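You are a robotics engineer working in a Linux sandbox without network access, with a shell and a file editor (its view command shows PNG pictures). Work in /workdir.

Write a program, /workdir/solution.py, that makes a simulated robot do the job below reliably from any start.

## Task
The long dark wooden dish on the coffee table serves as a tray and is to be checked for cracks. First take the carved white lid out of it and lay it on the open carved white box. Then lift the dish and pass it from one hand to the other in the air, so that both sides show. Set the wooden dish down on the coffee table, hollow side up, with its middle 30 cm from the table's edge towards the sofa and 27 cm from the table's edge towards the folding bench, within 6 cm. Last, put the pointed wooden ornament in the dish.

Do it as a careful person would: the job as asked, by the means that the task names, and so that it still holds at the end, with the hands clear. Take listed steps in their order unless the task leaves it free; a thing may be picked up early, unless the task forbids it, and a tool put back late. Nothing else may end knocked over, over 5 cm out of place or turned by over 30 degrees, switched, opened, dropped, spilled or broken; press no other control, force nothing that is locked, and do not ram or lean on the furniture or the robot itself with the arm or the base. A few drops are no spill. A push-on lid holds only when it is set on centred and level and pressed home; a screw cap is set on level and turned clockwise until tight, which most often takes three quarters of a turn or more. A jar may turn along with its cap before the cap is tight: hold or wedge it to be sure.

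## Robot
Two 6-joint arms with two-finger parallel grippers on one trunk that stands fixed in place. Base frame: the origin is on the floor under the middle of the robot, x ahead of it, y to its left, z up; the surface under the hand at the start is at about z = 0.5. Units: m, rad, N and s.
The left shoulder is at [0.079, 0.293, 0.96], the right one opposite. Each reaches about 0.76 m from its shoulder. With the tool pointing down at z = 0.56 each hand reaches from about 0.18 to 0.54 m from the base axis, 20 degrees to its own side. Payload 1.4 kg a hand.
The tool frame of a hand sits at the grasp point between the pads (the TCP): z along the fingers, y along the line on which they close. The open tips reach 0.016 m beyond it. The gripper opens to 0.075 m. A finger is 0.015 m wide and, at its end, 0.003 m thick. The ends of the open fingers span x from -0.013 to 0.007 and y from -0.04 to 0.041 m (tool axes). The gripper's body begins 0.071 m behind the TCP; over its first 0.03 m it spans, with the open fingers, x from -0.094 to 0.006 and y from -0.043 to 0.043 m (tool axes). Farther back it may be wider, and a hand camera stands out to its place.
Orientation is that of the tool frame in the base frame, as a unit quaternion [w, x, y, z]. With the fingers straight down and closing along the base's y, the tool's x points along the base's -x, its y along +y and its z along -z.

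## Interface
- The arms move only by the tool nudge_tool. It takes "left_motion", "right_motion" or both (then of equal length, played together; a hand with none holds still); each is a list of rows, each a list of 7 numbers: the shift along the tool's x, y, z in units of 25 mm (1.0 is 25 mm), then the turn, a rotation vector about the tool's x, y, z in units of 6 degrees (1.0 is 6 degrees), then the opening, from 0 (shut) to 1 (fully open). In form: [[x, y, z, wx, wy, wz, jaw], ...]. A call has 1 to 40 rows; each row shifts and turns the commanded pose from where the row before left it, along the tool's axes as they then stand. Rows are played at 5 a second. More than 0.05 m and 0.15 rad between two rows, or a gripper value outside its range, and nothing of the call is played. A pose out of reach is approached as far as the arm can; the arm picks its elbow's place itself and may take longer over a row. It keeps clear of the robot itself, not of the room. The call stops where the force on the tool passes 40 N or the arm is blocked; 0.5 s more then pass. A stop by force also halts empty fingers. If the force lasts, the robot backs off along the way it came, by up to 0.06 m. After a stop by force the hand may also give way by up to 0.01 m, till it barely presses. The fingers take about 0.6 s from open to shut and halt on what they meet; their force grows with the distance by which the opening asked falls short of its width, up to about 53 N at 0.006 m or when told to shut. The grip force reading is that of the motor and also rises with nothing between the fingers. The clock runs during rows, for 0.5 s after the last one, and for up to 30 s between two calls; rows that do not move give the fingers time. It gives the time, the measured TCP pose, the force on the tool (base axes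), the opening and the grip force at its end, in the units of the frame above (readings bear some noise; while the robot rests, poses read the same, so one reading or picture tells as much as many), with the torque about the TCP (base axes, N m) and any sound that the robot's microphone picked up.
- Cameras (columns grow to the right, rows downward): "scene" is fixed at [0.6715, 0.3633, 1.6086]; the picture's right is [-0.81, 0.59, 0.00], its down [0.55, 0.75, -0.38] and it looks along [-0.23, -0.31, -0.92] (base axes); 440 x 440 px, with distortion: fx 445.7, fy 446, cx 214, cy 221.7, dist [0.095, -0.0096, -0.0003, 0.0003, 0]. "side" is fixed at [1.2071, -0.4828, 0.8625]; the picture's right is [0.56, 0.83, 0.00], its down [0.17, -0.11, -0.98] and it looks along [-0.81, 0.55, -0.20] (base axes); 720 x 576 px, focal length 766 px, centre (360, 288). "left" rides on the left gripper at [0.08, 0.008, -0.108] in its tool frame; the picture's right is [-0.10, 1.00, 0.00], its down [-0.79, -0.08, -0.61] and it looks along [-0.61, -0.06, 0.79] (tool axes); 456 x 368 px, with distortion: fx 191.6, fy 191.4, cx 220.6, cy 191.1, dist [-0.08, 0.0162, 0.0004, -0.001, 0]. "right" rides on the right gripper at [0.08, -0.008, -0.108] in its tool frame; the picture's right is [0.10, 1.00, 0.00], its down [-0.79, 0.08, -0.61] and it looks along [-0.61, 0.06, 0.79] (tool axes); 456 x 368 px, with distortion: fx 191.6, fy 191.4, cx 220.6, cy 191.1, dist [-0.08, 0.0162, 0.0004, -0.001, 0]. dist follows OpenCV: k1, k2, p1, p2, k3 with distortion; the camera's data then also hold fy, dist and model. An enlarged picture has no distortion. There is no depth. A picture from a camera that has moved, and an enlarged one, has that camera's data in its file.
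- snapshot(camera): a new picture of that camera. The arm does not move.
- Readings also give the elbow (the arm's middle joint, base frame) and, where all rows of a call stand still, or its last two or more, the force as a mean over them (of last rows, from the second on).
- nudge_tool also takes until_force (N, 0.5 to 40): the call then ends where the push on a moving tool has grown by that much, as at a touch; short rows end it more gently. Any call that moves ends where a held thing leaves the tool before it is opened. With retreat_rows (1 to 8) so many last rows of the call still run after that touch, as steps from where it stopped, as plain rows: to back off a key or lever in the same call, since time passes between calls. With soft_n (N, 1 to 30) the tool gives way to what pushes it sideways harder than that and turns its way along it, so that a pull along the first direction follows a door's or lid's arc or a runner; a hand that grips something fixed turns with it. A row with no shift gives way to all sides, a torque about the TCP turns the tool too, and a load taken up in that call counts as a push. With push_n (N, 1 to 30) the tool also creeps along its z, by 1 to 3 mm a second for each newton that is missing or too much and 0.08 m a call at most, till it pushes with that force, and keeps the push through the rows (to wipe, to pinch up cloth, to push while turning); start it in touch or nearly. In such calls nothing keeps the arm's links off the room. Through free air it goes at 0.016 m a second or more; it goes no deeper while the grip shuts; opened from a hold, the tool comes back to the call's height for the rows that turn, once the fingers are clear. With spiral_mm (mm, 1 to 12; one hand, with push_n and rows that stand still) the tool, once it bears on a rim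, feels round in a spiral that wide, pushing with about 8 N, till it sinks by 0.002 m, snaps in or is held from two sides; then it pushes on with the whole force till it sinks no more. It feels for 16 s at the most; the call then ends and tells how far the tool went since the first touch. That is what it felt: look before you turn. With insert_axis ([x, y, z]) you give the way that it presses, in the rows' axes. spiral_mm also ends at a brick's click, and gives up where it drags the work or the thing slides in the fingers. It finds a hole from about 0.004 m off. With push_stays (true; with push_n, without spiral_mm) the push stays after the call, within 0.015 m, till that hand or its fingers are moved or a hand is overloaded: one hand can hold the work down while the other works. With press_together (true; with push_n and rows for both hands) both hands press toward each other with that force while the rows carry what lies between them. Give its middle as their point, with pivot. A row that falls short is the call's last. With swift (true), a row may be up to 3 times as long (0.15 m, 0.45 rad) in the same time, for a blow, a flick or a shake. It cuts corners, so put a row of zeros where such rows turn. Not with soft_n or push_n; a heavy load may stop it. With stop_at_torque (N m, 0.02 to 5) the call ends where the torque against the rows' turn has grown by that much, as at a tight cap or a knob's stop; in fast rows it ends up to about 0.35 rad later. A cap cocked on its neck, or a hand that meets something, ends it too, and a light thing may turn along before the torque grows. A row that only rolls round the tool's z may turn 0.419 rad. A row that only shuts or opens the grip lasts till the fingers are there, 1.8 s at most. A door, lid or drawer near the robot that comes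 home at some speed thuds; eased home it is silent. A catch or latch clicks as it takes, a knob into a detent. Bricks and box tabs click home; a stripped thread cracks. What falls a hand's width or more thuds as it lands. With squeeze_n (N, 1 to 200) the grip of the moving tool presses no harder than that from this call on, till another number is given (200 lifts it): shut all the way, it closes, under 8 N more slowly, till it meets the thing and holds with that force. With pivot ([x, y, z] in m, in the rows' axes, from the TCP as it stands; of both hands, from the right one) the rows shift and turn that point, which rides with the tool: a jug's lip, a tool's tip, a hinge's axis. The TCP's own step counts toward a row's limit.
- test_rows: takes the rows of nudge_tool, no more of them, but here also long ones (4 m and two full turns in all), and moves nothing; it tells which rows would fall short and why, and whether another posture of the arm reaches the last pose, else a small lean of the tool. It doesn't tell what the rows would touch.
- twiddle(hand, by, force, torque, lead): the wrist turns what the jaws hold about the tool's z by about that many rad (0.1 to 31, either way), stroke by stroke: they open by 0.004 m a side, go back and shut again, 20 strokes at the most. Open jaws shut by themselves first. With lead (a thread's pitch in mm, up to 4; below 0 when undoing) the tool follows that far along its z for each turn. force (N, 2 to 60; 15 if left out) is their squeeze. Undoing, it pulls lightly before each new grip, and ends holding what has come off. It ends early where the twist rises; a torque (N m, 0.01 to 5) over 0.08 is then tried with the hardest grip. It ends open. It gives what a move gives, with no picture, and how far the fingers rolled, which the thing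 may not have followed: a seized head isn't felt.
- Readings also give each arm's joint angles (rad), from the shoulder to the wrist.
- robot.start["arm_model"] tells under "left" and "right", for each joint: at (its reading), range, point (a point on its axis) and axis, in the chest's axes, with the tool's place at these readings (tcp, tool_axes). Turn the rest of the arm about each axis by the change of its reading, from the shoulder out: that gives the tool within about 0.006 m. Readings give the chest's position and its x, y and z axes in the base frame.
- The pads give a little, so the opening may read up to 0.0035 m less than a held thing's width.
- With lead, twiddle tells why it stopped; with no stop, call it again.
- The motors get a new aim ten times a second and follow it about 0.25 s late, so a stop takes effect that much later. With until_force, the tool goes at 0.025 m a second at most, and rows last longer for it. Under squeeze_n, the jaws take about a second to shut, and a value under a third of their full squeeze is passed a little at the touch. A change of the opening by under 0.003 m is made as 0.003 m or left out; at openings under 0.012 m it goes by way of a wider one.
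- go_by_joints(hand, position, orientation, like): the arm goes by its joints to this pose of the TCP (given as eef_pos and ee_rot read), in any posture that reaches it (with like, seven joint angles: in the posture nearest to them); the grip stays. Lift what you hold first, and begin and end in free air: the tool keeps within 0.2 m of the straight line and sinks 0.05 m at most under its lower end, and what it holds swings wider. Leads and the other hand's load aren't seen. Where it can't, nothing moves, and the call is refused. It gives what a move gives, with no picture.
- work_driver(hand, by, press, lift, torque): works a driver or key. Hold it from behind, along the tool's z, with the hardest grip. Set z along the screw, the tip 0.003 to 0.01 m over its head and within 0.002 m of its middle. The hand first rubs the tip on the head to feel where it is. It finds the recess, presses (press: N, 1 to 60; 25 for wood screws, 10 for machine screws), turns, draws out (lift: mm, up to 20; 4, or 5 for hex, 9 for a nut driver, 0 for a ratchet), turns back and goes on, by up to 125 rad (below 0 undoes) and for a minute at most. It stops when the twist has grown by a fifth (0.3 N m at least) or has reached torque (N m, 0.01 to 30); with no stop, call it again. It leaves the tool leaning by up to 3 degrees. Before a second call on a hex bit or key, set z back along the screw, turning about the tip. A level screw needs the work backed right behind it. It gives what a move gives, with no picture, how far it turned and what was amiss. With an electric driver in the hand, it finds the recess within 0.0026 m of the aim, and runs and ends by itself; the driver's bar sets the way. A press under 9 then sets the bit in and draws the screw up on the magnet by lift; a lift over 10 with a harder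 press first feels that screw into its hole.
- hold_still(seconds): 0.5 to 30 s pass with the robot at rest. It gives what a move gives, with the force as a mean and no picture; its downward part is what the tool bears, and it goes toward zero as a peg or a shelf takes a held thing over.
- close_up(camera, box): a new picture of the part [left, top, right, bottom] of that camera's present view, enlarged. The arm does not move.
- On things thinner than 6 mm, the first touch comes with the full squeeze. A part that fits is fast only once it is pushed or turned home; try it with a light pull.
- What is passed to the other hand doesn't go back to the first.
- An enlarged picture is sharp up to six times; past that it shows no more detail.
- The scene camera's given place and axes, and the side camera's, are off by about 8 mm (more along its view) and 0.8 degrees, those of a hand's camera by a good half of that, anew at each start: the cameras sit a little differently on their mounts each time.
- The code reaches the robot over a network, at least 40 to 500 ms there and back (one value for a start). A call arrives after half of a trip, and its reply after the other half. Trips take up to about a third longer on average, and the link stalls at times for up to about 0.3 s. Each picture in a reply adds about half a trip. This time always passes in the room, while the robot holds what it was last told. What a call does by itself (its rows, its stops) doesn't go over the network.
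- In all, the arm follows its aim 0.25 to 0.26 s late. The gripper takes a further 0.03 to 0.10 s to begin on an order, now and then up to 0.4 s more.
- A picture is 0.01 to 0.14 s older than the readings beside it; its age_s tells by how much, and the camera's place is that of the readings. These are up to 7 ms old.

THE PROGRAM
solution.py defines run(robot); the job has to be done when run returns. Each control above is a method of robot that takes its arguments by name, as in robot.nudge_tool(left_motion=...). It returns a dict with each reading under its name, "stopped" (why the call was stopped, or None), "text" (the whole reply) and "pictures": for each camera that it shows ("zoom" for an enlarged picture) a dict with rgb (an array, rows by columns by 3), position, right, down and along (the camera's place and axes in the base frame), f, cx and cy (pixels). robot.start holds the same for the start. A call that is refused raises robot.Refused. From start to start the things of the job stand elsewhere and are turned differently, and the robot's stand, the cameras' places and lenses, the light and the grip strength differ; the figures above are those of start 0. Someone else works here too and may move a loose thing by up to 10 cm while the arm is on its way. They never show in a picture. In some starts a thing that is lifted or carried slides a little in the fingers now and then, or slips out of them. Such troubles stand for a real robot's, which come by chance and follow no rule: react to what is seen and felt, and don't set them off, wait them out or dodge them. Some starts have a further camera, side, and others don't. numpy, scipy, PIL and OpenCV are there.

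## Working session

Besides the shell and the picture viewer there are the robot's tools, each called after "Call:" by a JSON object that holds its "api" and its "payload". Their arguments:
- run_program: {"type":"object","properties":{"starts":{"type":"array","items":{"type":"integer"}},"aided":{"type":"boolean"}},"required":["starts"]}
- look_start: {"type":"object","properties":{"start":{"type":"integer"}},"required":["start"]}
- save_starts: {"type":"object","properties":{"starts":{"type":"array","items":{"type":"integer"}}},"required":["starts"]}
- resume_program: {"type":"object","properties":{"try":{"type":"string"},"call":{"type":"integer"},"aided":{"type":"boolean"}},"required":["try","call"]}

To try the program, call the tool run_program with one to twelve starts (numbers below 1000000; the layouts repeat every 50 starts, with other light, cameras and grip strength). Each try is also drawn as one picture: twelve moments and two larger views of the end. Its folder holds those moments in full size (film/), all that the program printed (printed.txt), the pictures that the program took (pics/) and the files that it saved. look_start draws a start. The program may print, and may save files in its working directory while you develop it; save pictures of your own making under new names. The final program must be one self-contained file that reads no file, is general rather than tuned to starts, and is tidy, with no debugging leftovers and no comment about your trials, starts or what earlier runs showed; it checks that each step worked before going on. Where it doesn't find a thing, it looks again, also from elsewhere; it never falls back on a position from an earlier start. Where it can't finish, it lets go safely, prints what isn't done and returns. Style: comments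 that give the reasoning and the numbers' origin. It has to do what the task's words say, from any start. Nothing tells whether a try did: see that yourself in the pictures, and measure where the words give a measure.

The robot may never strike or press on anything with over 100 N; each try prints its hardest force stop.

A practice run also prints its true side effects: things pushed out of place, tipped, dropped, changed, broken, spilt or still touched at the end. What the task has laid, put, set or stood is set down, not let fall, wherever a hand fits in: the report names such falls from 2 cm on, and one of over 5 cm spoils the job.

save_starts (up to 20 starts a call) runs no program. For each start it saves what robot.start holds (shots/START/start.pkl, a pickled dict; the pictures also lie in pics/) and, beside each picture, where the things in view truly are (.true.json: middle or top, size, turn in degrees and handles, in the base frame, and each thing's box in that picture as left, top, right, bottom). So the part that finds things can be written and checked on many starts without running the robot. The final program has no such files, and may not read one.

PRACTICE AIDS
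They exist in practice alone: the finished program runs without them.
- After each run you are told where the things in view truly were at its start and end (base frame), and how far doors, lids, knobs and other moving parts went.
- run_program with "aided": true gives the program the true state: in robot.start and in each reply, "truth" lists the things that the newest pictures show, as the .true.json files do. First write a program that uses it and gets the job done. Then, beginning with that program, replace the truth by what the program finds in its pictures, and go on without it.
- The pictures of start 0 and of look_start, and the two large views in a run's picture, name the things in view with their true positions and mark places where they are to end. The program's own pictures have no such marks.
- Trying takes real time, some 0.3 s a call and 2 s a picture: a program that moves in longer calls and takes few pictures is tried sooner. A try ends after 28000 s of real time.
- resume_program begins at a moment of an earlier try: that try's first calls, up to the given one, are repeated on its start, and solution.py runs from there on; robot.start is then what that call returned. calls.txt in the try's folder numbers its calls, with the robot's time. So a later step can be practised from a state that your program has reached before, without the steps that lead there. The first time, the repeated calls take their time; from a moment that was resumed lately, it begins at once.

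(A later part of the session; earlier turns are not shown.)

Call:
{"api": "run_program", "payload": {"starts": [183,175,158,179,156,153,186,170,110,113,117,121]}}

```text
start 183: the program ran to its end; ended at 275 s after 139 calls; force stops 0; side effects: none; picture: runs/037_start183/film.png
truly, at the start (base frame, m): carved lid middle [0.545, -0.175, 0.535], turned -90.0 degrees; carved box middle [0.445, 0.051, 0.541], turned -79.0 degrees; wooden dish middle [0.545, -0.175, 0.546], turned -120.0 degrees; coffee table top [0.47, 0.33, 0.5], turned -90.0 degrees; wooden ornament middle [0.673, 0.119, 0.571], turned 71.0 degrees; glass lid middle [0.414, -0.08, 0.628], turned -90.0 degrees; jar candle middle [0.414, -0.08, 0.562], turned 148.0 degrees; glass coaster middle [0.447, 0.051, 0.526], turned -80.0 degrees; glass coaster middle [0.447, 0.052, 0.521], turned -81.0 degrees; glass coaster middle [0.447, 0.051, 0.516], turned -80.0 degrees; glass coaster middle [0.447, 0.052, 0.511], turned -82.0 degrees; coaster stand middle [0.447, 0.052, 0.523], turned -81.0 degrees
truly, at the end (base frame, m): carved lid middle [0.441, 0.049, 0.558], turned -78.0 degrees; carved box middle [0.445, 0.051, 0.541], turned -79.0 degrees; wooden dish middle [0.488, 0.327, 0.546], turned -131.0 degrees; coffee table top [0.47, 0.33, 0.5], turned -90.0 degrees; wooden ornament middle [0.488, 0.329, 0.6], turned 135.0 degrees
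Done.

start 175: the program ran to its end; ended at 223 s after 135 calls; force stops 0; side effects: none; picture: runs/037_start175/film.png
truly, at the start (base frame, m): carved lid middle [0.545, -0.225, 0.535], turned -90.0 degrees; carved box middle [0.445, 0.001, 0.541], turned -79.0 degrees; wooden dish middle [0.545, -0.225, 0.546], turned -120.0 degrees; coffee table top [0.47, 0.28, 0.5], turned -90.0 degrees; wooden ornament middle [0.678, 0.071, 0.571], turned 82.0 degrees; glass lid middle [0.414, -0.13, 0.628], turned -90.0 degrees; glass coaster middle [0.447, 0.001, 0.526], turned -80.0 degrees; glass coaster middle [0.447, 0.002, 0.521], turned -81.0 degrees; glass coaster middle [0.447, 0.001, 0.516], turned -80.0 degrees; jar candle middle [0.414, -0.13, 0.562], turned 148.0 degrees; glass coaster middle [0.447, 0.002, 0.511], turned -82.0 degrees; coaster stand middle [0.447, 0.002, 0.523], turned -81.0 degrees
truly, at the end (base frame, m): carved lid middle [0.442, -0.002, 0.558], turned -78.0 degrees; carved box middle [0.445, -0.001, 0.541], turned -78.0 degrees; wooden dish middle [0.488, 0.266, 0.546], turned -133.0 degrees; coffee table top [0.47, 0.28, 0.5], turned -90.0 degrees; wooden ornament middle [0.489, 0.269, 0.6], turned 138.0 degrees
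Done.

start 158: the program ran to its end; ended at 429 s after 235 calls; force stops 0; side effects: none; picture: runs/037_start158/film.png
truly, at the start (base frame, m): carved lid middle [0.545, -0.125, 0.535], turned -90.0 degrees; carved box middle [0.445, 0.101, 0.541], turned -79.0 degrees; wooden dish middle [0.545, -0.125, 0.546], turned -120.0 degrees; coffee table top [0.47, 0.38, 0.5], turned -90.0 degrees; wooden ornament middle [0.615, 0.276, 0.571], turned 36.0 degrees; glass lid middle [0.414, -0.03, 0.628], turned -90.0 degrees; glass coaster middle [0.447, 0.101, 0.526], turned -80.0 degrees; glass coaster middle [0.447, 0.102, 0.521], turned -81.0 degrees; glass coaster middle [0.447, 0.101, 0.516], turned -80.0 degrees; glass coaster middle [0.447, 0.102, 0.511], turned -82.0 degrees; coaster stand middle [0.447, 0.102, 0.523], turned -81.0 degrees; jar candle middle [0.414, -0.03, 0.562], turned 148.0 degrees
truly, at the end (base frame, m): carved lid middle [0.444, 0.101, 0.556], turned -79.0 degrees; carved box middle [0.445, 0.101, 0.541], turned -79.0 degrees; wooden dish middle [0.485, 0.365, 0.546], turned -132.0 degrees; coffee table top [0.47, 0.38, 0.5], turned -90.0 degrees; wooden ornament middle [0.487, 0.364, 0.6], turned -44.0 degrees
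Setback: the right arm was stopped: stopped in row 1 (right hand): the held thing left the tool; the commanded pose is now the measured one
Setback: the right arm was stopped: stopped in row 9 (right hand): the held thing left the tool; the commanded pose is now the measured one
Setback: a finger keeps landing on the lid
Setback: the left arm was stopped: stopped in row 4 (left hand): the held thing left the tool; the commanded pose is now the measured one
Done.

start 179: the program ran to its end; ended at 325 s after 185 calls; force stops 0; side effects: none; picture: runs/037_start179/film.png
truly, at the start (base frame, m): carved lid middle [0.495, -0.125, 0.535], turned -90.0 degrees; carved box middle [0.395, 0.101, 0.541], turned -79.0 degrees; wooden dish middle [0.495, -0.125, 0.546], turned -120.0 degrees; coffee table top [0.42, 0.38, 0.5], turned -90.0 degrees; wooden ornament middle [0.627, 0.197, 0.571], turned 41.0 degrees; glass lid middle [0.364, -0.03, 0.628], turned -90.0 degrees; jar candle middle [0.364, -0.03, 0.562], turned 148.0 degrees; glass coaster middle [0.397, 0.101, 0.526], turned -80.0 degrees; glass coaster middle [0.397, 0.102, 0.521], turned -81.0 degrees; glass coaster middle [0.397, 0.101, 0.516], turned -80.0 degrees; glass coaster middle [0.397, 0.102, 0.511], turned -82.0 degrees; coaster stand middle [0.397, 0.102, 0.523], turned -81.0 degrees
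truly, at the end (base frame, m): carved lid middle [0.394, 0.101, 0.556], turned -79.0 degrees; carved box middle [0.395, 0.101, 0.541], turned -79.0 degrees; wooden dish middle [0.436, 0.367, 0.546], turned -129.0 degrees; coffee table top [0.42, 0.38, 0.5], turned -90.0 degrees; wooden ornament middle [0.439, 0.368, 0.6], turned -41.0 degrees
Setback: something holds the left hand back
Done.

start 156: the program ran to its end; ended at 236 s after 150 calls; force stops 0; side effects: none; picture: runs/037_start156/film.png
truly, at the start (base frame, m): carved lid middle [0.495, -0.175, 0.535], turned -90.0 degrees; carved box middle [0.395, 0.051, 0.541], turned -79.0 degrees; wooden dish middle [0.495, -0.175, 0.546], turned -120.0 degrees; coffee table top [0.42, 0.33, 0.5], turned -90.0 degrees; wooden ornament middle [0.569, 0.128, 0.571], turned 79.0 degrees; glass lid middle [0.364, -0.08, 0.628], turned -90.0 degrees; jar candle middle [0.364, -0.08, 0.562], turned 148.0 degrees; glass coaster middle [0.397, 0.051, 0.526], turned -80.0 degrees; glass coaster middle [0.397, 0.052, 0.521], turned -81.0 degrees; glass coaster middle [0.397, 0.051, 0.516], turned -80.0 degrees; glass coaster middle [0.397, 0.052, 0.511], turned -82.0 degrees; coaster stand middle [0.397, 0.052, 0.523], turned -81.0 degrees
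truly, at the end (base frame, m): carved lid middle [0.393, 0.048, 0.559], turned -79.0 degrees; carved box middle [0.395, 0.051, 0.541], turned -79.0 degrees; wooden dish middle [0.435, 0.317, 0.546], turned -132.0 degrees; coffee table top [0.42, 0.33, 0.5], turned -90.0 degrees; wooden ornament middle [0.435, 0.318, 0.599], turned 139.0 degrees
Setback: the right arm was stopped: stopped in row 7 (right hand): the held thing left the tool; the commanded pose is now the measured one
Done.

start 153: the program ran to its end; ended at 216 s after 132 calls; force stops 0; side effects: none; picture: runs/037_start153/film.png
truly, at the start (base frame, m): carved lid middle [0.495, -0.225, 0.535], turned -90.0 degrees; carved box middle [0.395, 0.001, 0.541], turned -79.0 degrees; wooden dish middle [0.495, -0.225, 0.546], turned -120.0 degrees; coffee table top [0.42, 0.28, 0.5], turned -90.0 degrees; wooden ornament middle [0.577, 0.166, 0.571], turned -93.0 degrees; glass lid middle [0.364, -0.13, 0.628], turned -90.0 degrees; jar candle middle [0.364, -0.13, 0.562], turned 148.0 degrees; glass coaster middle [0.397, 0.001, 0.526], turned -80.0 degrees; glass coaster middle [0.397, 0.002, 0.521], turned -81.0 degrees; glass coaster middle [0.397, 0.001, 0.516], turned -80.0 degrees; glass coaster middle [0.397, 0.002, 0.511], turned -82.0 degrees; coaster stand middle [0.397, 0.002, 0.523], turned -81.0 degrees
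truly, at the end (base frame, m): carved lid middle [0.395, 0.001, 0.556], turned -79.0 degrees; carved box middle [0.395, 0.001, 0.541], turned -79.0 degrees; wooden dish middle [0.447, 0.266, 0.546], turned -143.0 degrees; coffee table top [0.42, 0.28, 0.5], turned -90.0 degrees; wooden ornament middle [0.45, 0.264, 0.6], turned -55.0 degrees
Done.

start 186: the program ran to its end; ended at 208 s after 126 calls; force stops 0; side effects: none; picture: runs/037_start186/film.png
truly, at the start (base frame, m): carved lid middle [0.495, -0.275, 0.535], turned -90.0 degrees; carved box middle [0.395, -0.049, 0.541], turned -79.0 degrees; wooden dish middle [0.495, -0.275, 0.546], turned -120.0 degrees; coffee table top [0.42, 0.23, 0.5], turned -90.0 degrees; wooden ornament middle [0.59, 0.055, 0.571], turned 62.0 degrees; glass lid middle [0.364, -0.18, 0.628], turned -90.0 degrees; glass coaster middle [0.397, -0.049, 0.526], turned -80.0 degrees; glass coaster middle [0.397, -0.048, 0.521], turned -81.0 degrees; glass coaster middle [0.397, -0.049, 0.516], turned -80.0 degrees; glass coaster middle [0.397, -0.048, 0.511], turned -82.0 degrees; coaster stand middle [0.397, -0.048, 0.523], turned -81.0 degrees; jar candle middle [0.364, -0.18, 0.562], turned 148.0 degrees
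truly, at the end (base frame, m): carved lid middle [0.395, -0.049, 0.556], turned -79.0 degrees; carved box middle [0.395, -0.049, 0.541], turned -79.0 degrees; wooden dish middle [0.438, 0.223, 0.546], turned -144.0 degrees; coffee table top [0.42, 0.23, 0.5], turned -90.0 degrees; wooden ornament middle [0.437, 0.223, 0.6], turned 128.0 degrees
Done.

start 170: the program ran to its end; ended at 243 s after 135 calls; force stops 0; side effects: none; picture: runs/037_start170/film.png
truly, at the start (base frame, m): carved lid middle [0.495, -0.125, 0.535], turned -90.0 degrees; carved box middle [0.395, 0.101, 0.541], turned -79.0 degrees; wooden dish middle [0.495, -0.125, 0.546], turned -120.0 degrees; coffee table top [0.42, 0.38, 0.5], turned -90.0 degrees; wooden ornament middle [0.449, 0.271, 0.571], turned 101.0 degrees; glass lid middle [0.364, -0.03, 0.628], turned -90.0 degrees; jar candle middle [0.364, -0.03, 0.562], turned 148.0 degrees; glass coaster middle [0.397, 0.101, 0.526], turned -80.0 degrees; glass coaster middle [0.397, 0.102, 0.521], turned -81.0 degrees; glass coaster middle [0.397, 0.101, 0.516], turned -80.0 degrees; glass coaster middle [0.397, 0.102, 0.511], turned -82.0 degrees; coaster stand middle [0.397, 0.102, 0.523], turned -81.0 degrees
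truly, at the end (base frame, m): carved lid middle [0.395, 0.102, 0.556], turned -79.0 degrees; carved box middle [0.395, 0.101, 0.541], turned -79.0 degrees; wooden dish middle [0.432, 0.387, 0.546], turned -161.0 degrees; coffee table top [0.42, 0.38, 0.5], turned -90.0 degrees; wooden ornament middle [0.431, 0.39, 0.6], turned 111.0 degrees
Done.

start 110: the program ran to its end; ended at 283 s after 131 calls; force stops 0; side effects: none; picture: runs/037_start110/film.png
truly, at the start (base frame, m): carved lid middle [0.495, -0.225, 0.535], turned -90.0 degrees; carved box middle [0.395, 0.001, 0.541], turned -79.0 degrees; wooden dish middle [0.495, -0.225, 0.546], turned -120.0 degrees; coffee table top [0.42, 0.28, 0.5], turned -90.0 degrees; wooden ornament middle [0.544, 0.147, 0.571], turned -179.0 degrees; glass lid middle [0.364, -0.13, 0.628], turned -90.0 degrees; jar candle middle [0.364, -0.13, 0.562], turned 148.0 degrees; glass coaster middle [0.397, 0.001, 0.526], turned -80.0 degrees; glass coaster middle [0.397, 0.002, 0.521], turned -81.0 degrees; glass coaster middle [0.397, 0.001, 0.516], turned -80.0 degrees; glass coaster middle [0.397, 0.002, 0.511], turned -82.0 degrees; coaster stand middle [0.397, 0.002, 0.523], turned -81.0 degrees
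truly, at the end (base frame, m): carved lid middle [0.393, -0.005, 0.559], turned -79.0 degrees; carved box middle [0.395, -0.001, 0.541], turned -79.0 degrees; wooden dish middle [0.428, 0.272, 0.546], turned -162.0 degrees; coffee table top [0.42, 0.28, 0.5], turned -90.0 degrees; wooden ornament middle [0.43, 0.275, 0.6], turned 109.0 degrees
Done.

start 113: the program ran to its end; ended at 221 s after 135 calls; force stops 0; side effects: none; picture: runs/037_start113/film.png
truly, at the start (base frame, m): carved lid middle [0.495, -0.175, 0.535], turned -90.0 degrees; carved box middle [0.395, 0.051, 0.541], turned -79.0 degrees; wooden dish middle [0.495, -0.175, 0.546], turned -120.0 degrees; coffee table top [0.42, 0.33, 0.5], turned -90.0 degrees; wooden ornament middle [0.506, 0.231, 0.571], turned -80.0 degrees; glass lid middle [0.364, -0.08, 0.628], turned -90.0 degrees; jar candle middle [0.364, -0.08, 0.562], turned 148.0 degrees; glass coaster middle [0.397, 0.051, 0.526], turned -80.0 degrees; glass coaster middle [0.397, 0.052, 0.521], turned -81.0 degrees; glass coaster middle [0.397, 0.051, 0.516], turned -80.0 degrees; glass coaster middle [0.397, 0.052, 0.511], turned -82.0 degrees; coaster stand middle [0.397, 0.052, 0.523], turned -81.0 degrees
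truly, at the end (base frame, m): carved lid middle [0.395, 0.05, 0.556], turned -79.0 degrees; carved box middle [0.395, 0.051, 0.541], turned -79.0 degrees; wooden dish middle [0.446, 0.335, 0.546], turned -144.0 degrees; coffee table top [0.42, 0.33, 0.5], turned -90.0 degrees; wooden ornament middle [0.448, 0.334, 0.6], turned -55.0 degrees
Done.

start 117: the program ran to its end; ended at 270 s after 126 calls; force stops 0; side effects: none; picture: runs/037_start117/film.png
truly, at the start (base frame, m): carved lid middle [0.495, -0.175, 0.535], turned -90.0 degrees; carved box middle [0.395, 0.051, 0.541], turned -79.0 degrees; wooden dish middle [0.495, -0.175, 0.546], turned -120.0 degrees; coffee table top [0.42, 0.33, 0.5], turned -90.0 degrees; wooden ornament middle [0.523, 0.183, 0.571], turned -55.0 degrees; glass lid middle [0.364, -0.08, 0.628], turned -90.0 degrees; jar candle middle [0.364, -0.08, 0.562], turned 148.0 degrees; glass coaster middle [0.397, 0.051, 0.526], turned -80.0 degrees; glass coaster middle [0.397, 0.052, 0.521], turned -81.0 degrees; glass coaster middle [0.397, 0.051, 0.516], turned -80.0 degrees; glass coaster middle [0.397, 0.052, 0.511], turned -82.0 degrees; coaster stand middle [0.397, 0.052, 0.523], turned -81.0 degrees
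truly, at the end (base frame, m): carved lid middle [0.393, 0.051, 0.558], turned -79.0 degrees; carved box middle [0.395, 0.051, 0.541], turned -79.0 degrees; wooden dish middle [0.433, 0.32, 0.546], turned -141.0 degrees; coffee table top [0.42, 0.33, 0.5], turned -90.0 degrees; wooden ornament middle [0.433, 0.319, 0.6], turned -54.0 degrees
Done.

start 121: the program ran to its end; ended at 275 s after 159 calls; force stops 0; side effects: none; picture: runs/037_start121/film.png
truly, at the start (base frame, m): carved lid middle [0.495, -0.175, 0.535], turned -90.0 degrees; carved box middle [0.395, 0.051, 0.541], turned -79.0 degrees; wooden dish middle [0.495, -0.175, 0.546], turned -120.0 degrees; coffee table top [0.42, 0.33, 0.5], turned -90.0 degrees; wooden ornament middle [0.6, 0.202, 0.571], turned -60.0 degrees; glass lid middle [0.364, -0.08, 0.628], turned -90.0 degrees; glass coaster middle [0.397, 0.051, 0.526], turned -80.0 degrees; glass coaster middle [0.397, 0.052, 0.521], turned -81.0 degrees; glass coaster middle [0.397, 0.051, 0.516], turned -80.0 degrees; jar candle middle [0.364, -0.08, 0.562], turned 148.0 degrees; glass coaster middle [0.397, 0.052, 0.511], turned -82.0 degrees; coaster stand middle [0.397, 0.052, 0.523], turned -81.0 degrees
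truly, at the end (base frame, m): carved lid middle [0.394, 0.05, 0.556], turned -79.0 degrees; carved box middle [0.395, 0.051, 0.541], turned -79.0 degrees; wooden dish middle [0.441, 0.325, 0.546], turned -132.0 degrees; coffee table top [0.42, 0.33, 0.5], turned -90.0 degrees; wooden ornament middle [0.444, 0.326, 0.6], turned -41.0 degrees
Setback: the right arm was stopped: stopped in row 5 (right hand): the held thing left the tool; the commanded pose is now the measured one
Done.
```

```bash
cd /workdir; for s in 158 179; do echo "=== $s"; grep -v "   settle\|   lower\|plan score" runs/037_start$s/dbg.txt | cut -c1-170; done
```

```text
=== 158
[0] right travel False 0 0
[1] left travel False 0 0
[3] right fingers [-2.3  3.3 -1.8  0.5  0.7 -0.2] 0.85
[4] left fingers [-0.9 -2.  -1.7  0.1 -0.2  0.1] 0.83
[5] table [479.6 160.8 499.9  -0.3  -0.   -2.9] 0.73
[7]   dish [ 543.2 -139.6  501.8    0.    -0.1   60. ] 0.78
[8]   lid [ 543.4 -140.   535.4   -0.2    0.1    0.3] 0.86
[8]   lid again [ 543.6 -140.   533.7   -1.3    0.4    0.3] 0.86
[9]   box [443.4  86.5 529.6  -0.1   0.2  11. ] 0.96
[9]   candle [412.3 -41.2 502.9   0.2  -0.1  -0.8] 0.91
[10]   ornament [615.  262.1 499.3   0.6  -0.   38.5] [0.53 0.25 0.22] 0.46
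[10] room dish [ 543. -139.  500.] 60 | lid [ 544. -140.  534.] 0 | box [443.  87. 529.] 11 | candle [412. -41. 500.] -1 | ornament [615. 262. 499.] 38 | 
[10] STEP lay_lid
[11] right travel False 0 0.04
[14] right sees lid [ 1.3  4.  -0.8] [ -1.4  14.7 -10.1] 0.95
[14]    offset [ -5.6 -12.4   9.7] skew [ 0.8 -4.  -1.4]
[14] lid tilt 36 lean 0
[16] right sees lid [-0.2 -0.2 -0.2] [ 0.2  0.7 -0.6] 0.93
[16]    offset [ -5.6 -13.2  10.4] skew [ 0.5 -3.8 -1.4]
[18] at lid [-2.5  1.6  0.1  0.  -0.5  0.4] [ 0.0022  0.0017 -0.0015]
[19] gap 0.0672 52.1
[21] right holds [ 2.9  0.3 -1.2 -0.4  1.4 -0.4] 0.89 0.0672
[21] right travel True 0.13 0.08
[22] STOPPED stopped in row 1 (right hand): the held thing left the tool; the commanded pose is now the measured one
[22] SETBACK the right arm was stopped: stopped in row 1 (right hand): the held thing left the tool; the commanded pose is now the measured one
[24] right travel False 0.04 0
[28]   dish [ 543.1 -139.3  501.9   -0.1   -0.1   60.1] 0.78
[29]   lid [ 536.7 -140.6  535.4   -0.    -0.    -0.3] 0.84
[29]   lid again [ 536.8 -140.5  533.8   -0.1    0.8   -0.3] 0.83
[30]   box [443.4  86.5 529.5  -0.1   0.3  11. ] 0.96
[30]   candle [412.2 -41.2 502.9   0.2  -0.1  -0.8] 0.91
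[31]   ornament [615.1 262.1 499.3   0.5  -0.1  38.3] [0.55 0.22 0.23] 0.47
[31] room dish [ 543. -139.  500.] 60 | box [443.  87. 529.] 11 | candle [412. -41. 500.] -1 | ornament [615. 262. 499.] 38 | lid [ 537. -141.  534.] -0 lean 2 | 
[31] STEP lay_lid
[32] right travel False 0 0.04
[35] right sees lid [ 5.3  0.5 -1.1] [-2.2 15.2 -9.8] 0.96
[35]    offset [  2.2 -15.2   9.8] skew [-0.  0.  0.]
[35] lid tilt 33 lean 6
[37] right sees lid [ 0.2 -0.2 -0.1] [ 5.4 -2.5 -1. ] 0.93
[37]    offset [ -3.2 -12.6  10.8] skew [ 0.  0. -0.]
[39] at lid [-6.1  2.3  1.8 -0.3 -0.8  0.1] [0.0063 0.0024 0.0019]
[40] gap 0.0672 51.5
[42] right holds [ 3.8  0.4 -0.8 -0.2  1.7 -0.5] 0.91 0.0672
[42] right travel True 0.13 0.08
[43] STOPPED stopped in row 9 (right hand): the held thing left the tool; the commanded pose is now the measured one
[43] SETBACK the right arm was stopped: stopped in row 9 (right hand): the held thing left the tool; the commanded pose is now the measured one
[45] right travel False 0 0
[48]   dish [ 543.4 -139.2  501.7   -0.1   -0.1   60.9] 0.77
[49]   lid [ 541.7 -137.9  531.    -0.4    0.2   13.7] 0.62
[49]   lid again [ 540.6 -138.8  533.3   -8.2    9.    13.6] 0.87
[50]   box [443.4  86.5 529.6  -0.1   0.2  11. ] 0.97
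[50]   candle [412.4 -41.1 502.9   0.2  -0.1  -0.5] 0.91
[51]   ornament [615.2 262.  499.4   0.6  -0.   37.7] [0.52 0.23 0.23] 0.45
[51] room dish [ 544. -139.  500.] 61 | box [443.  87. 529.] 11 | candle [412. -41. 500.] -0 | ornament [615. 262. 499.] 38 | lid [ 541. -139.  533.] 13 | 
[51] STEP lay_lid
[52] right travel False 0 0.04
[55] right sees lid [-9.1 11.   0.1] [ -1.5  13.6 -11.3] 0.95
[55]    offset [  1.5 -13.6  11.3] skew [ 0.  0. -0.]
[55] lid tilt 39 lean 15
[57] right sees lid [-0.3 -0.3 -0.2] [ 3.3 -0.5  1.3] 0.93
[57]    offset [ -1.8 -13.1  10. ] skew [-0.  0.  0.]
[59] at lid [-8.6  0.8 -4.5 -0.1 -0.4  0.3] [0.0039 0.0008 0.0089]
[62] right sees lid [ 0.3 -0.2  0.6] [0.9 1.  1.1] 0.93
[62]    offset [ -2.7 -14.1   9. ] skew [-0. -0.  0.]
[67] at lid [-8.9 -0.3 -2.  -0.1 -0.6 -0. ] [ 0.0058 -0.0002  0.0072]
[70] right sees lid [ 0.3 -0.1  0.5] [ 0.1  0.5 -0.4] 0.93
[70]    offset [ -2.8 -14.6   9.3] skew [-0. -0.  0.]
[74] at lid [-7.9  0.6 -2.9 -0.2 -1.2  0.4] [0.0046 0.0007 0.0074]
[75] SETBACK a finger keeps landing on the lid
[76] right travel False 0.04 0
[80]   dish [ 543.5 -139.2  501.6   -0.1   -0.1   60.9] 0.77
[81]   lid [ 541.6 -137.6  531.8   -0.2    0.4   15.4] 0.77
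[81]   lid again [ 541.  -138.1  533.6   -4.3    5.7   15.3] 0.88
[82]   box [443.4  86.5 529.6  -0.1   0.3  11. ] 0.96
[82]   candle [412.3 -41.2 502.9   0.2  -0.1  -0.6] 0.91
[83]   ornament [615.3 262.  499.5   0.5  -0.   37.9] [0.55 0.22 0.26] 0.46
[83] room dish [ 544. -139.  500.] 61 | box [443.  87. 529.] 11 | candle [412. -41. 500.] -1 | ornament [615. 262. 499.] 38 | lid [ 541. -138.  534.] 15 | 
[83] STEP lay_lid
[84] right travel False 0 0.04
[87] right sees lid [-4.8  8.4 -0.4] [ -3.9  15.7 -10.9] 0.95
[87]    offset [  3.9 -15.7  10.9] skew [ 0. -0. -0.]
[87] lid tilt 33 lean 10
[89] right sees lid [-0.3 -0.3 -0.3] [ 5.2 -2.6  1.5] 0.92
[89]    offset [ -1.3 -13.1   9.3] skew [ 0. -0.  0.]
[95] at lid [-6.6 -0.2 -2.6 -0.1 -1.  -0. ] [ 0.0044 -0.0002  0.0059]
[98] right sees lid [ 0.  -0.3 -0. ] [0.5 0.4 0.8] 0.92
[98]    offset [ -1.8 -13.5   8.6] skew [ 0. -0.  0.]
[101] at lid [-6.1  0.9 -1.6 -0.  -0.6  0. ] [0.0044 0.0009 0.0048]
[102] gap 0.067 52.1
[104] right holds [ 5.4  0.3  1.9 -0.5  1.7 -0.5] 0.89 0.067
[104] right travel True 0.13 0.08
[108] right sees box [ 0.1  3.  -1. ] [-2.8 -4.9  1.1] 0.79
[108]    offset [-5.2 -8.3  7.4] skew [-0.  -2.9 -1.2]
[110] right holds [ 0.  -0.  -0.   0.1 -0.1  0. ] 0.90 0.067
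[110] height 0.005
[113] at seat [ 1.   1.1  4.4  0.2 -0.2  0.1]
[116] right travel False 0.08 0
[120]   dish [ 543.4 -139.1  501.6   -0.1   -0.1   60.8] 0.77
[121]   lid [442.3  87.5 552.9  -0.3   0.1  11. ] 0.81
[121]   lid again [442.2  86.7 555.8  -1.5   0.2  11. ] 0.80
[121]   candle [412.3 -41.2 502.8   0.2  -0.1  -0.8] 0.91
[122]   ornament [615.2 262.  499.4   0.5  -0.   37.9] [0.54 0.25 0.24] 0.46
[122] room dish [ 544. -139.  500.] 61 | box [443.  87. 529.] 11 | candle [412. -41. 500.] -1 | ornament [615. 262. 499.] 38 | lid [442.  87. 556.] 11 | 
[122] STEP pass_dish
[122] dish plan [-190.2    5.    67.2   85.9   85.9   56.8] meet [ 580. -120.  730.   40.] second [-5.  46.1] place [490.  360.3] 50 8
[123] right travel False 0 0
[125] right sees dish [ 4.2  3.8 -0.7] [ 1.  21.3 12.5] 0.78
[125]    offset [-14.7 -18.5  -3.4] skew [ 1.9 -1.5 -5.2]
[127] right sees dish [-0.2  0.4 -0.2] [-5.6 -4.5 -0.9] 0.75
[127]    offset [ -9.  -14.6  -3.9] skew [ 1.5 -1.4 -5.5]
[130] gap 0.0097 52.4
[132] right holds [-0.2  9.1  1.4 -4.9 -2.3  2.8] 0.88 0.0097
[132] right travel True 0 0
[134] right holds [ 0.2  5.6 -5.7 -4.4  0.4  1.6] 0.95 0.0097
[136] left travel False 0 0
[138] left sees dish [2.  2.  0.6] [  2.8  -3.  -17.5] 0.71
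[138]    offset [-11.8   0.5  10.9] skew [2.8 0.5 0.4]
[140] left sees dish [ 0.1 -0.1 -1.1] [0.9 3.  1.3] 0.59
[140]    offset [-13.8  -3.7   9.5] skew [ 2.9 -0.4 -0. ]
[143] gap 0.0089 51.5
[146] right travel False 0.08 0
[149] left holds [ 1.5 -5.4 -0.1  8.2  1.4  3.2] 0.83 0.0086
[149] show [440.  410.3 745.1   0.    0.   30. ] 110
[149] left travel True 0 0
[153] left holds [-1.8  0.5  9.   2.6 -2.7  1.3] 0.89 0.0086
[153] left travel True 0 0
[155] left holds [-3.   4.7  1.2  0.3  1.9  2.1] 0.92 0.0078
[171] left travel False 0 0
[174]   dish [483.  351.  498.4  -0.6   0.1  48.3] 0.92
[175]   lid [442.3  87.5 552.8  -0.3   0.1  11. ] 0.80
[175]   lid again [442.2  86.7 555.8  -1.5   0.2  11. ] 0.80
[175]   candle [412.3 -41.1 502.8   0.2  -0.1  -0.5] 0.92
[176]   ornament [615.1 262.1 499.3   0.5  -0.   38. ] [0.53 0.23 0.2 ] 0.46
[176] room box [442.  87. 529.] 11 | candle [412. -41. 500.] -0 | ornament [615. 262. 499.] 38 | lid [442.  87. 556.] 11 | dish [483. 350. 500.] 48 | 
[176] STEP put_ornament
[176] ornament plan left tilt 49 (0.025, 0.035)
[177] left travel False 0 0.04
[180] left sees ornament [ 1.9 -0.7 -2.1] [ -2.1  13.3 -11.4] 0.90
[180] left sees ornament [ 1.1  0.7 -0.8] [ -6.8  10.7 -12.9] 0.83
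[180]    offset [  1.6 -17.5  14.2] skew [-0.9  1.8 -2.1]
[182] left sees ornament [-0.  -0.3  0.1] [5.  1.5 0.6] 0.89
[182]    offset [ -2.8 -19.   13.7] skew [-1.   2.  -1.9]
[188] gap 0.0297 51.7
[190] left holds [-4.8  0.3 -1.3 -0.4  1.7 -0.2] 0.92 0.0297
[190] left travel True 0.04 0
[191] STOPPED stopped in row 4 (left hand): the held thing left the tool; the commanded pose is now the measured one
[191] SETBACK the left arm was stopped: stopped in row 4 (left hand): the held thing left the tool; the commanded pose is now the measured one
[193] left travel False 0 0
[196]   dish [483.2 352.3 496.2  -0.4  -0.1  48.3] 0.92
[197]   lid [442.3  87.5 553.   -0.3   0.1  11.1] 0.81
[197]   lid again [442.2  86.7 555.8  -1.5   0.3  11. ] 0.80
[197]   candle [412.3 -41.2 502.8   0.2  -0.1  -0.6] 0.91
[198]   ornament [604.8 290.1 499.4   0.5  -0.   53. ] [0.69 0.28 0.25] 0.63
[198] room box [442.  87. 529.] 11 | candle [412. -41. 500.] -1 | lid [442.  87. 556.] 11 | dish [483. 351. 500.] 48 | ornament [605. 290. 499.] 53 | 
[198] STEP put_ornament
[198] ornament plan left tilt 63 (0.025, 0.035)
[199] left travel False 0 0.08
[202] left sees ornament [ 1.9  1.  -1.1] [-2.4 16.2 -6.4] 0.87
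[202] left sees ornament [ 1.   1.4 -2.3] [ -5.1  11.  -12.4] 0.83
[202]    offset [ -4.  -20.2   8.4] skew [-0.1  0.9 -2.2]
[204] left sees ornament [-1.  -0.1  0. ] [ 3.  -2.1 -4.5] 0.86
[204]    offset [ -6.9 -20.4  12.3] skew [-0.3  0.2 -1.6]
[208] gap 0.0297 51.9
[210] left holds [ 0.5 -0.5 -0.2 -0.4  1.2  0.4] 0.95 0.0297
[210] left travel True 0.04 0.04
[214] left sees dish [-3.1  5.3  1.4] [-17.3 -19.6   2.9] 0.92
[214]    offset [ -6.  -10.4   9.3] skew [-1.6 -1.6  4.2]
[215] left holds [-3.5  0.8 -1.7 -1.1  1.2 -0.4] 0.94 0.0297
[215] lean 0
[229] left travel False 0.08 0
[233]   dish [483.2 352.3 496.   -0.4  -0.1  48.3] 0.98
[234]   lid [442.3  87.5 552.9  -0.3   0.1  11.1] 0.80
[234]   lid again [442.2  86.7 555.8  -1.4   0.2  11. ] 0.80
[234]   candle [412.3 -41.2 502.9   0.2  -0.1  -0.7] 0.92
[235]   ornament [486.9 352.  527.4   2.2   0.1 -44.9] [0.78 0.31 0.29] 0.88
[235] room box [442.  87. 529.] 11 | candle [412. -41. 500.] -1 | lid [442.  87. 556.] 11 | dish [483. 350. 500.] 48 | ornament [487. 352. 527.] -45 lean 2 | 
[235] end time [426.2]
=== 179
[0] right travel False 0 0
[1] left travel False 0 0
[3] right fingers [ 2.7 -2.2 -6.2  0.2  0.5 -0. ] 0.80
[4] left fingers [ 1.3  0.7 -4.5 -0.   0.4  0.1] 0.89
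[5] table [415.4 183.6 504.9   0.1  -0.   -2.9] 0.78
[7]   dish [ 479.4 -119.5  499.1    0.5    0.1   59.9] 0.83
[8]   lid [ 480.1 -119.8  532.3   -0.2    0.2    0.2] 0.86
[8]   lid again [ 480.  -120.1  533.5   -0.9    0.6    0.2] 0.86
[9]   box [380.3 107.  528.2   0.3   0.4  10.9] 0.96
[9]   candle [349.6 -19.1 500.5   1.   -0.1  -0. ] 0.75
[10]   ornament [613.5 203.1 499.4   1.1   0.2  43.2] [0.58 0.35 0.28] 0.66
[10] room dish [ 479. -120.  500.] 60 | lid [ 480. -120.  533.] 0 | box [380. 107. 529.] 11 | candle [350. -19. 500.] -0 | ornament [614. 203. 499.] 43 | 
[10] STEP lay_lid
[11] right travel False 0 0.04
[14] right sees lid [ 2.  -1.8  2.1] [19.4  8.4  2.6] 0.94
[14]    offset [-16.8  -4.4  -1.7] skew [2.7 1.9 1.1]
[14] lid tilt 24 lean 0
[16] right sees lid [ 0.2 -0.3 -0. ] [ 0.9 -2.2  0. ] 0.92
[16]    offset [-17.5  -2.1  -1.7] skew [2.9 2.2 1. ]
[19] at lid [-1.7  1.  -0.1 -0.  -0.   0.1] [ 0.0015  0.001  -0.0022]
[20] gap 0.0672 53.1
[22] right holds [ 2.1  0.3 -0.4 -0.2  0.2 -0.4] 0.90 0.0672
[22] right travel True 0.13 0.08
[26] right sees box [ 0.8  0.5 -0.2] [-7.2 10.4  3.9] 0.79
[26]    offset [-11.2 -10.9  -5.4] skew [3.6 1.9 0.4]
[28] right holds [ 1.1 -0.1  0.9 -0.1 -3.2  0.1] 0.87 0.0672
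[28] height 0.005
[31] at seat [ 1.7  0.7  4.2  0.3 -0.  -0. ]
[34] right travel False 0.08 0.04
[39]   dish [ 479.5 -119.5  498.8    0.5    0.1   60. ] 0.83
[40]   lid [379.3 106.9 552.7  -0.4   0.2  10.6] 0.80
[40]   lid again [379.2 105.8 555.8  -1.3   0.5  10.6] 0.80
[40]   candle [349.1 -19.1 500.7   1.    0.   -0.1] 0.75
[41]   ornament [613.4 203.2 499.4   1.1   0.3  43.1] [0.55 0.29 0.27] 0.65
[41] room dish [ 479. -120.  500.] 60 | box [380. 107. 529.] 11 | candle [349. -19. 500.] -0 | ornament [613. 203. 499.] 43 | lid [379. 106. 556.] 11 | 
[41] STEP pass_dish
[41] dish plan [-190.2    5.    67.2   85.9   85.9   56.8] meet [ 580. -120.  730.   40.] second [-5.  46.1] place [425.6 383.1] 50 8
[42] right travel False 0 0
[44] right sees dish [-1.3 -4.5 -0. ] [ 16.1 -28.1   3.6] 0.66
[44]    offset [-13.3  13.1   3.5] skew [1.1 1.8 4.2]
[46] right sees dish [0.3 0.4 0. ] [-3.1  0.4  0.4] 0.52
[46]    offset [-11.   13.4   3.4] skew [1.2 1.6 3.7]
[49] gap 0.0097 53.2
[51] right holds [-4.2  3.9  2.3 -3.2 -1.5  4.1] 0.81 0.0097
[51] right travel True 0.04 0
[54] right holds [-8.4 -1.8  2.  -0.4 -0.7  1.7] 0.89 0.0097
[56] left travel False 0 0
[58] left sees dish [-1.1 -4.2  0.8] [ -7.7 -21.5  22.3] 0.69
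[58]    offset [  6.3   9.5 -14.8] skew [-3.5  1.5 -2.2]
[60] left sees dish [-0.5  1.  -1. ] [ 2.8  1.2 -0.2] 0.70
[60]    offset [  1.4   6.6 -15.3] skew [-3.2  0.2 -1.4]
[63] gap 0.0084 52.7
[66] right travel False 0.04 0
[69] left holds [ 3.8  1.  -6.7  7.2 -0.9  2.8] 0.82 0.008
[69] show [425.6 333.1 705.1  -0.    0.   50. ] 110
[69] left travel True 0.04 0.08
[75] left holds [-1.9 -5.9 11.6  6.   0.9  2.7] 0.94 0.0067
[75] left travel True 0 0
[77] left holds [ 3.3 -0.2  0.2  1.1  0.6  0.5] 0.95 0.0067
[95] left travel False 0 0
[98]   dish [421.4 375.6 496.2   0.3  -0.   51.1] 0.94
[99]   lid [379.4 106.7 553.   -0.4   0.2  10.6] 0.80
[99]   lid again [379.3 105.7 555.8  -1.2   0.6  10.6] 0.80
[99]   candle [349.1 -19.3 500.7   1.    0.   -1.5] 0.75
[100]   ornament [613.5 203.1 499.4   1.1   0.2  43.2] [0.6  0.33 0.28] 0.66
[100] room box [379. 106. 529.] 11 | candle [349. -19. 500.] -2 | ornament [613. 203. 499.] 43 | lid [379. 106. 556.] 11 | dish [421. 374. 500.] 51 | 
[100] STEP put_ornament
[100] ornament plan left tilt 70 (0.025, 0.035)
[101] left travel False 0 0.08
[104] left sees ornament [-3.8 -0.2 -2.4] [ 16.1 -27.  -42.3] 0.61
[104] left sees ornament [-4.3 -2.7  1.9] [ 16.9 -22.7  -3.7] 0.66
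[104]    offset [-24.9   0.6  39.6] skew [-3.3 -2.4  1.9]
[106] left sees ornament [-1.  -2.2 -0.3] [ 0.4 -2.7  3.1] 0.70
[106]    offset [-20.4   1.   37. ] skew [-4.3 -1.4  3.8]
[110] gap 0.0296 52.8
[112] left holds [-6.3 -1.7 -2.9  0.   3.  -0. ] 0.65 0.0296
[112] left travel True 0.04 0.26
[116] left sees dish [ 3.3 -4.5  2.5] [ 0.6 12.2 39.3] 0.92
[116]    offset [-8.6 -1.3 -1.3] skew [-0.4 -0.1 -0.7]
[117] left holds [-1.5  2.6 -2.9  0.6  1.8  0.6] 0.68 0.0296
[117] lean 0
[119] SETBACK something holds the left hand back
[120] left travel True 0.26 0.08
[124] left holds [-1.7 -3.1  4.5 -1.3 -1.6 -0.3] 0.76 0.0296
[143] left travel False 0.08 0
[147]   dish [421.4 374.7 497.9   0.1   0.1  51.1] 0.93
[148]   lid [379.3 106.7 553.1  -0.4   0.2  10.6] 0.80
[148]   lid again [379.3 105.7 555.8  -1.2   0.6  10.6] 0.80
[148]   candle [349.3 -19.3 500.6   1.   -0.   -0. ] 0.74
[149]   ornament [599.9 223.2 499.4   1.1   0.2  44.7] [0.56 0.27 0.34] 0.67
[149] room box [379. 106. 529.] 11 | candle [349. -19. 500.] -0 | lid [379. 106. 556.] 11 | dish [421. 374. 500.] 51 | ornament [600. 223. 499.] 45 | 
[149] STEP put_ornament
[149] ornament plan left tilt 63 (0.025, 0.035)
[150] left travel False 0 0.08
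[153] left sees ornament [-2.9 -5.7  0.6] [ 19.1 -24.7   7.8] 0.82
[153] left sees ornament [-4.  -4.7 -1. ] [ 10.9 -33.2  -0.5] 0.80
[153]    offset [-15.9   6.8  -2.9] skew [-2.1  2.   5.7]
[155] left sees ornament [-0.4  0.2 -0.4] [-3.1  0.3  3. ] 0.88
[155]    offset [-13.    5.4  -6.3] skew [-2.6  1.5  5.7]
[158] gap 0.0296 52.5
[160] left holds [ 1.6  0.4 -2.6  0.3 -1.6 -0.6] 0.95 0.0296
[160] left travel True 0.04 0.04
[164] left sees dish [ 5.3 -2.5 -1.6] [13.6 23.4 -8. ] 0.89
[164]    offset [-18.2  -0.2   2. ] skew [-1.3  0.1 -0.1]
[165] left holds [ 2.2 -0.   0.8 -0.3 -0.1 -0.3] 0.87 0.0296
[165] lean 0
[179] left travel False 0.08 0
[183]   dish [421.6 374.8 497.6   0.1   0.   51.1] 0.98
[184]   lid [379.4 106.7 553.   -0.4   0.2  10.6] 0.80
[184]   lid again [379.3 105.7 555.8  -1.2   0.6  10.6] 0.80
[184]   candle [349.4 -19.  500.5   1.    0.   -0.5] 0.75
[185]   ornament [425.  379.5 528.5   4.6   2.1 -42.4] [0.77 0.37 0.44] 0.89
[185] room box [379. 106. 529.] 11 | candle [349. -19. 500.] -0 | lid [379. 106. 556.] 11 | dish [422. 374. 500.] 51 | ornament [425. 380. 528.] -42 lean 5 | 
[185] end time [323.3]
```

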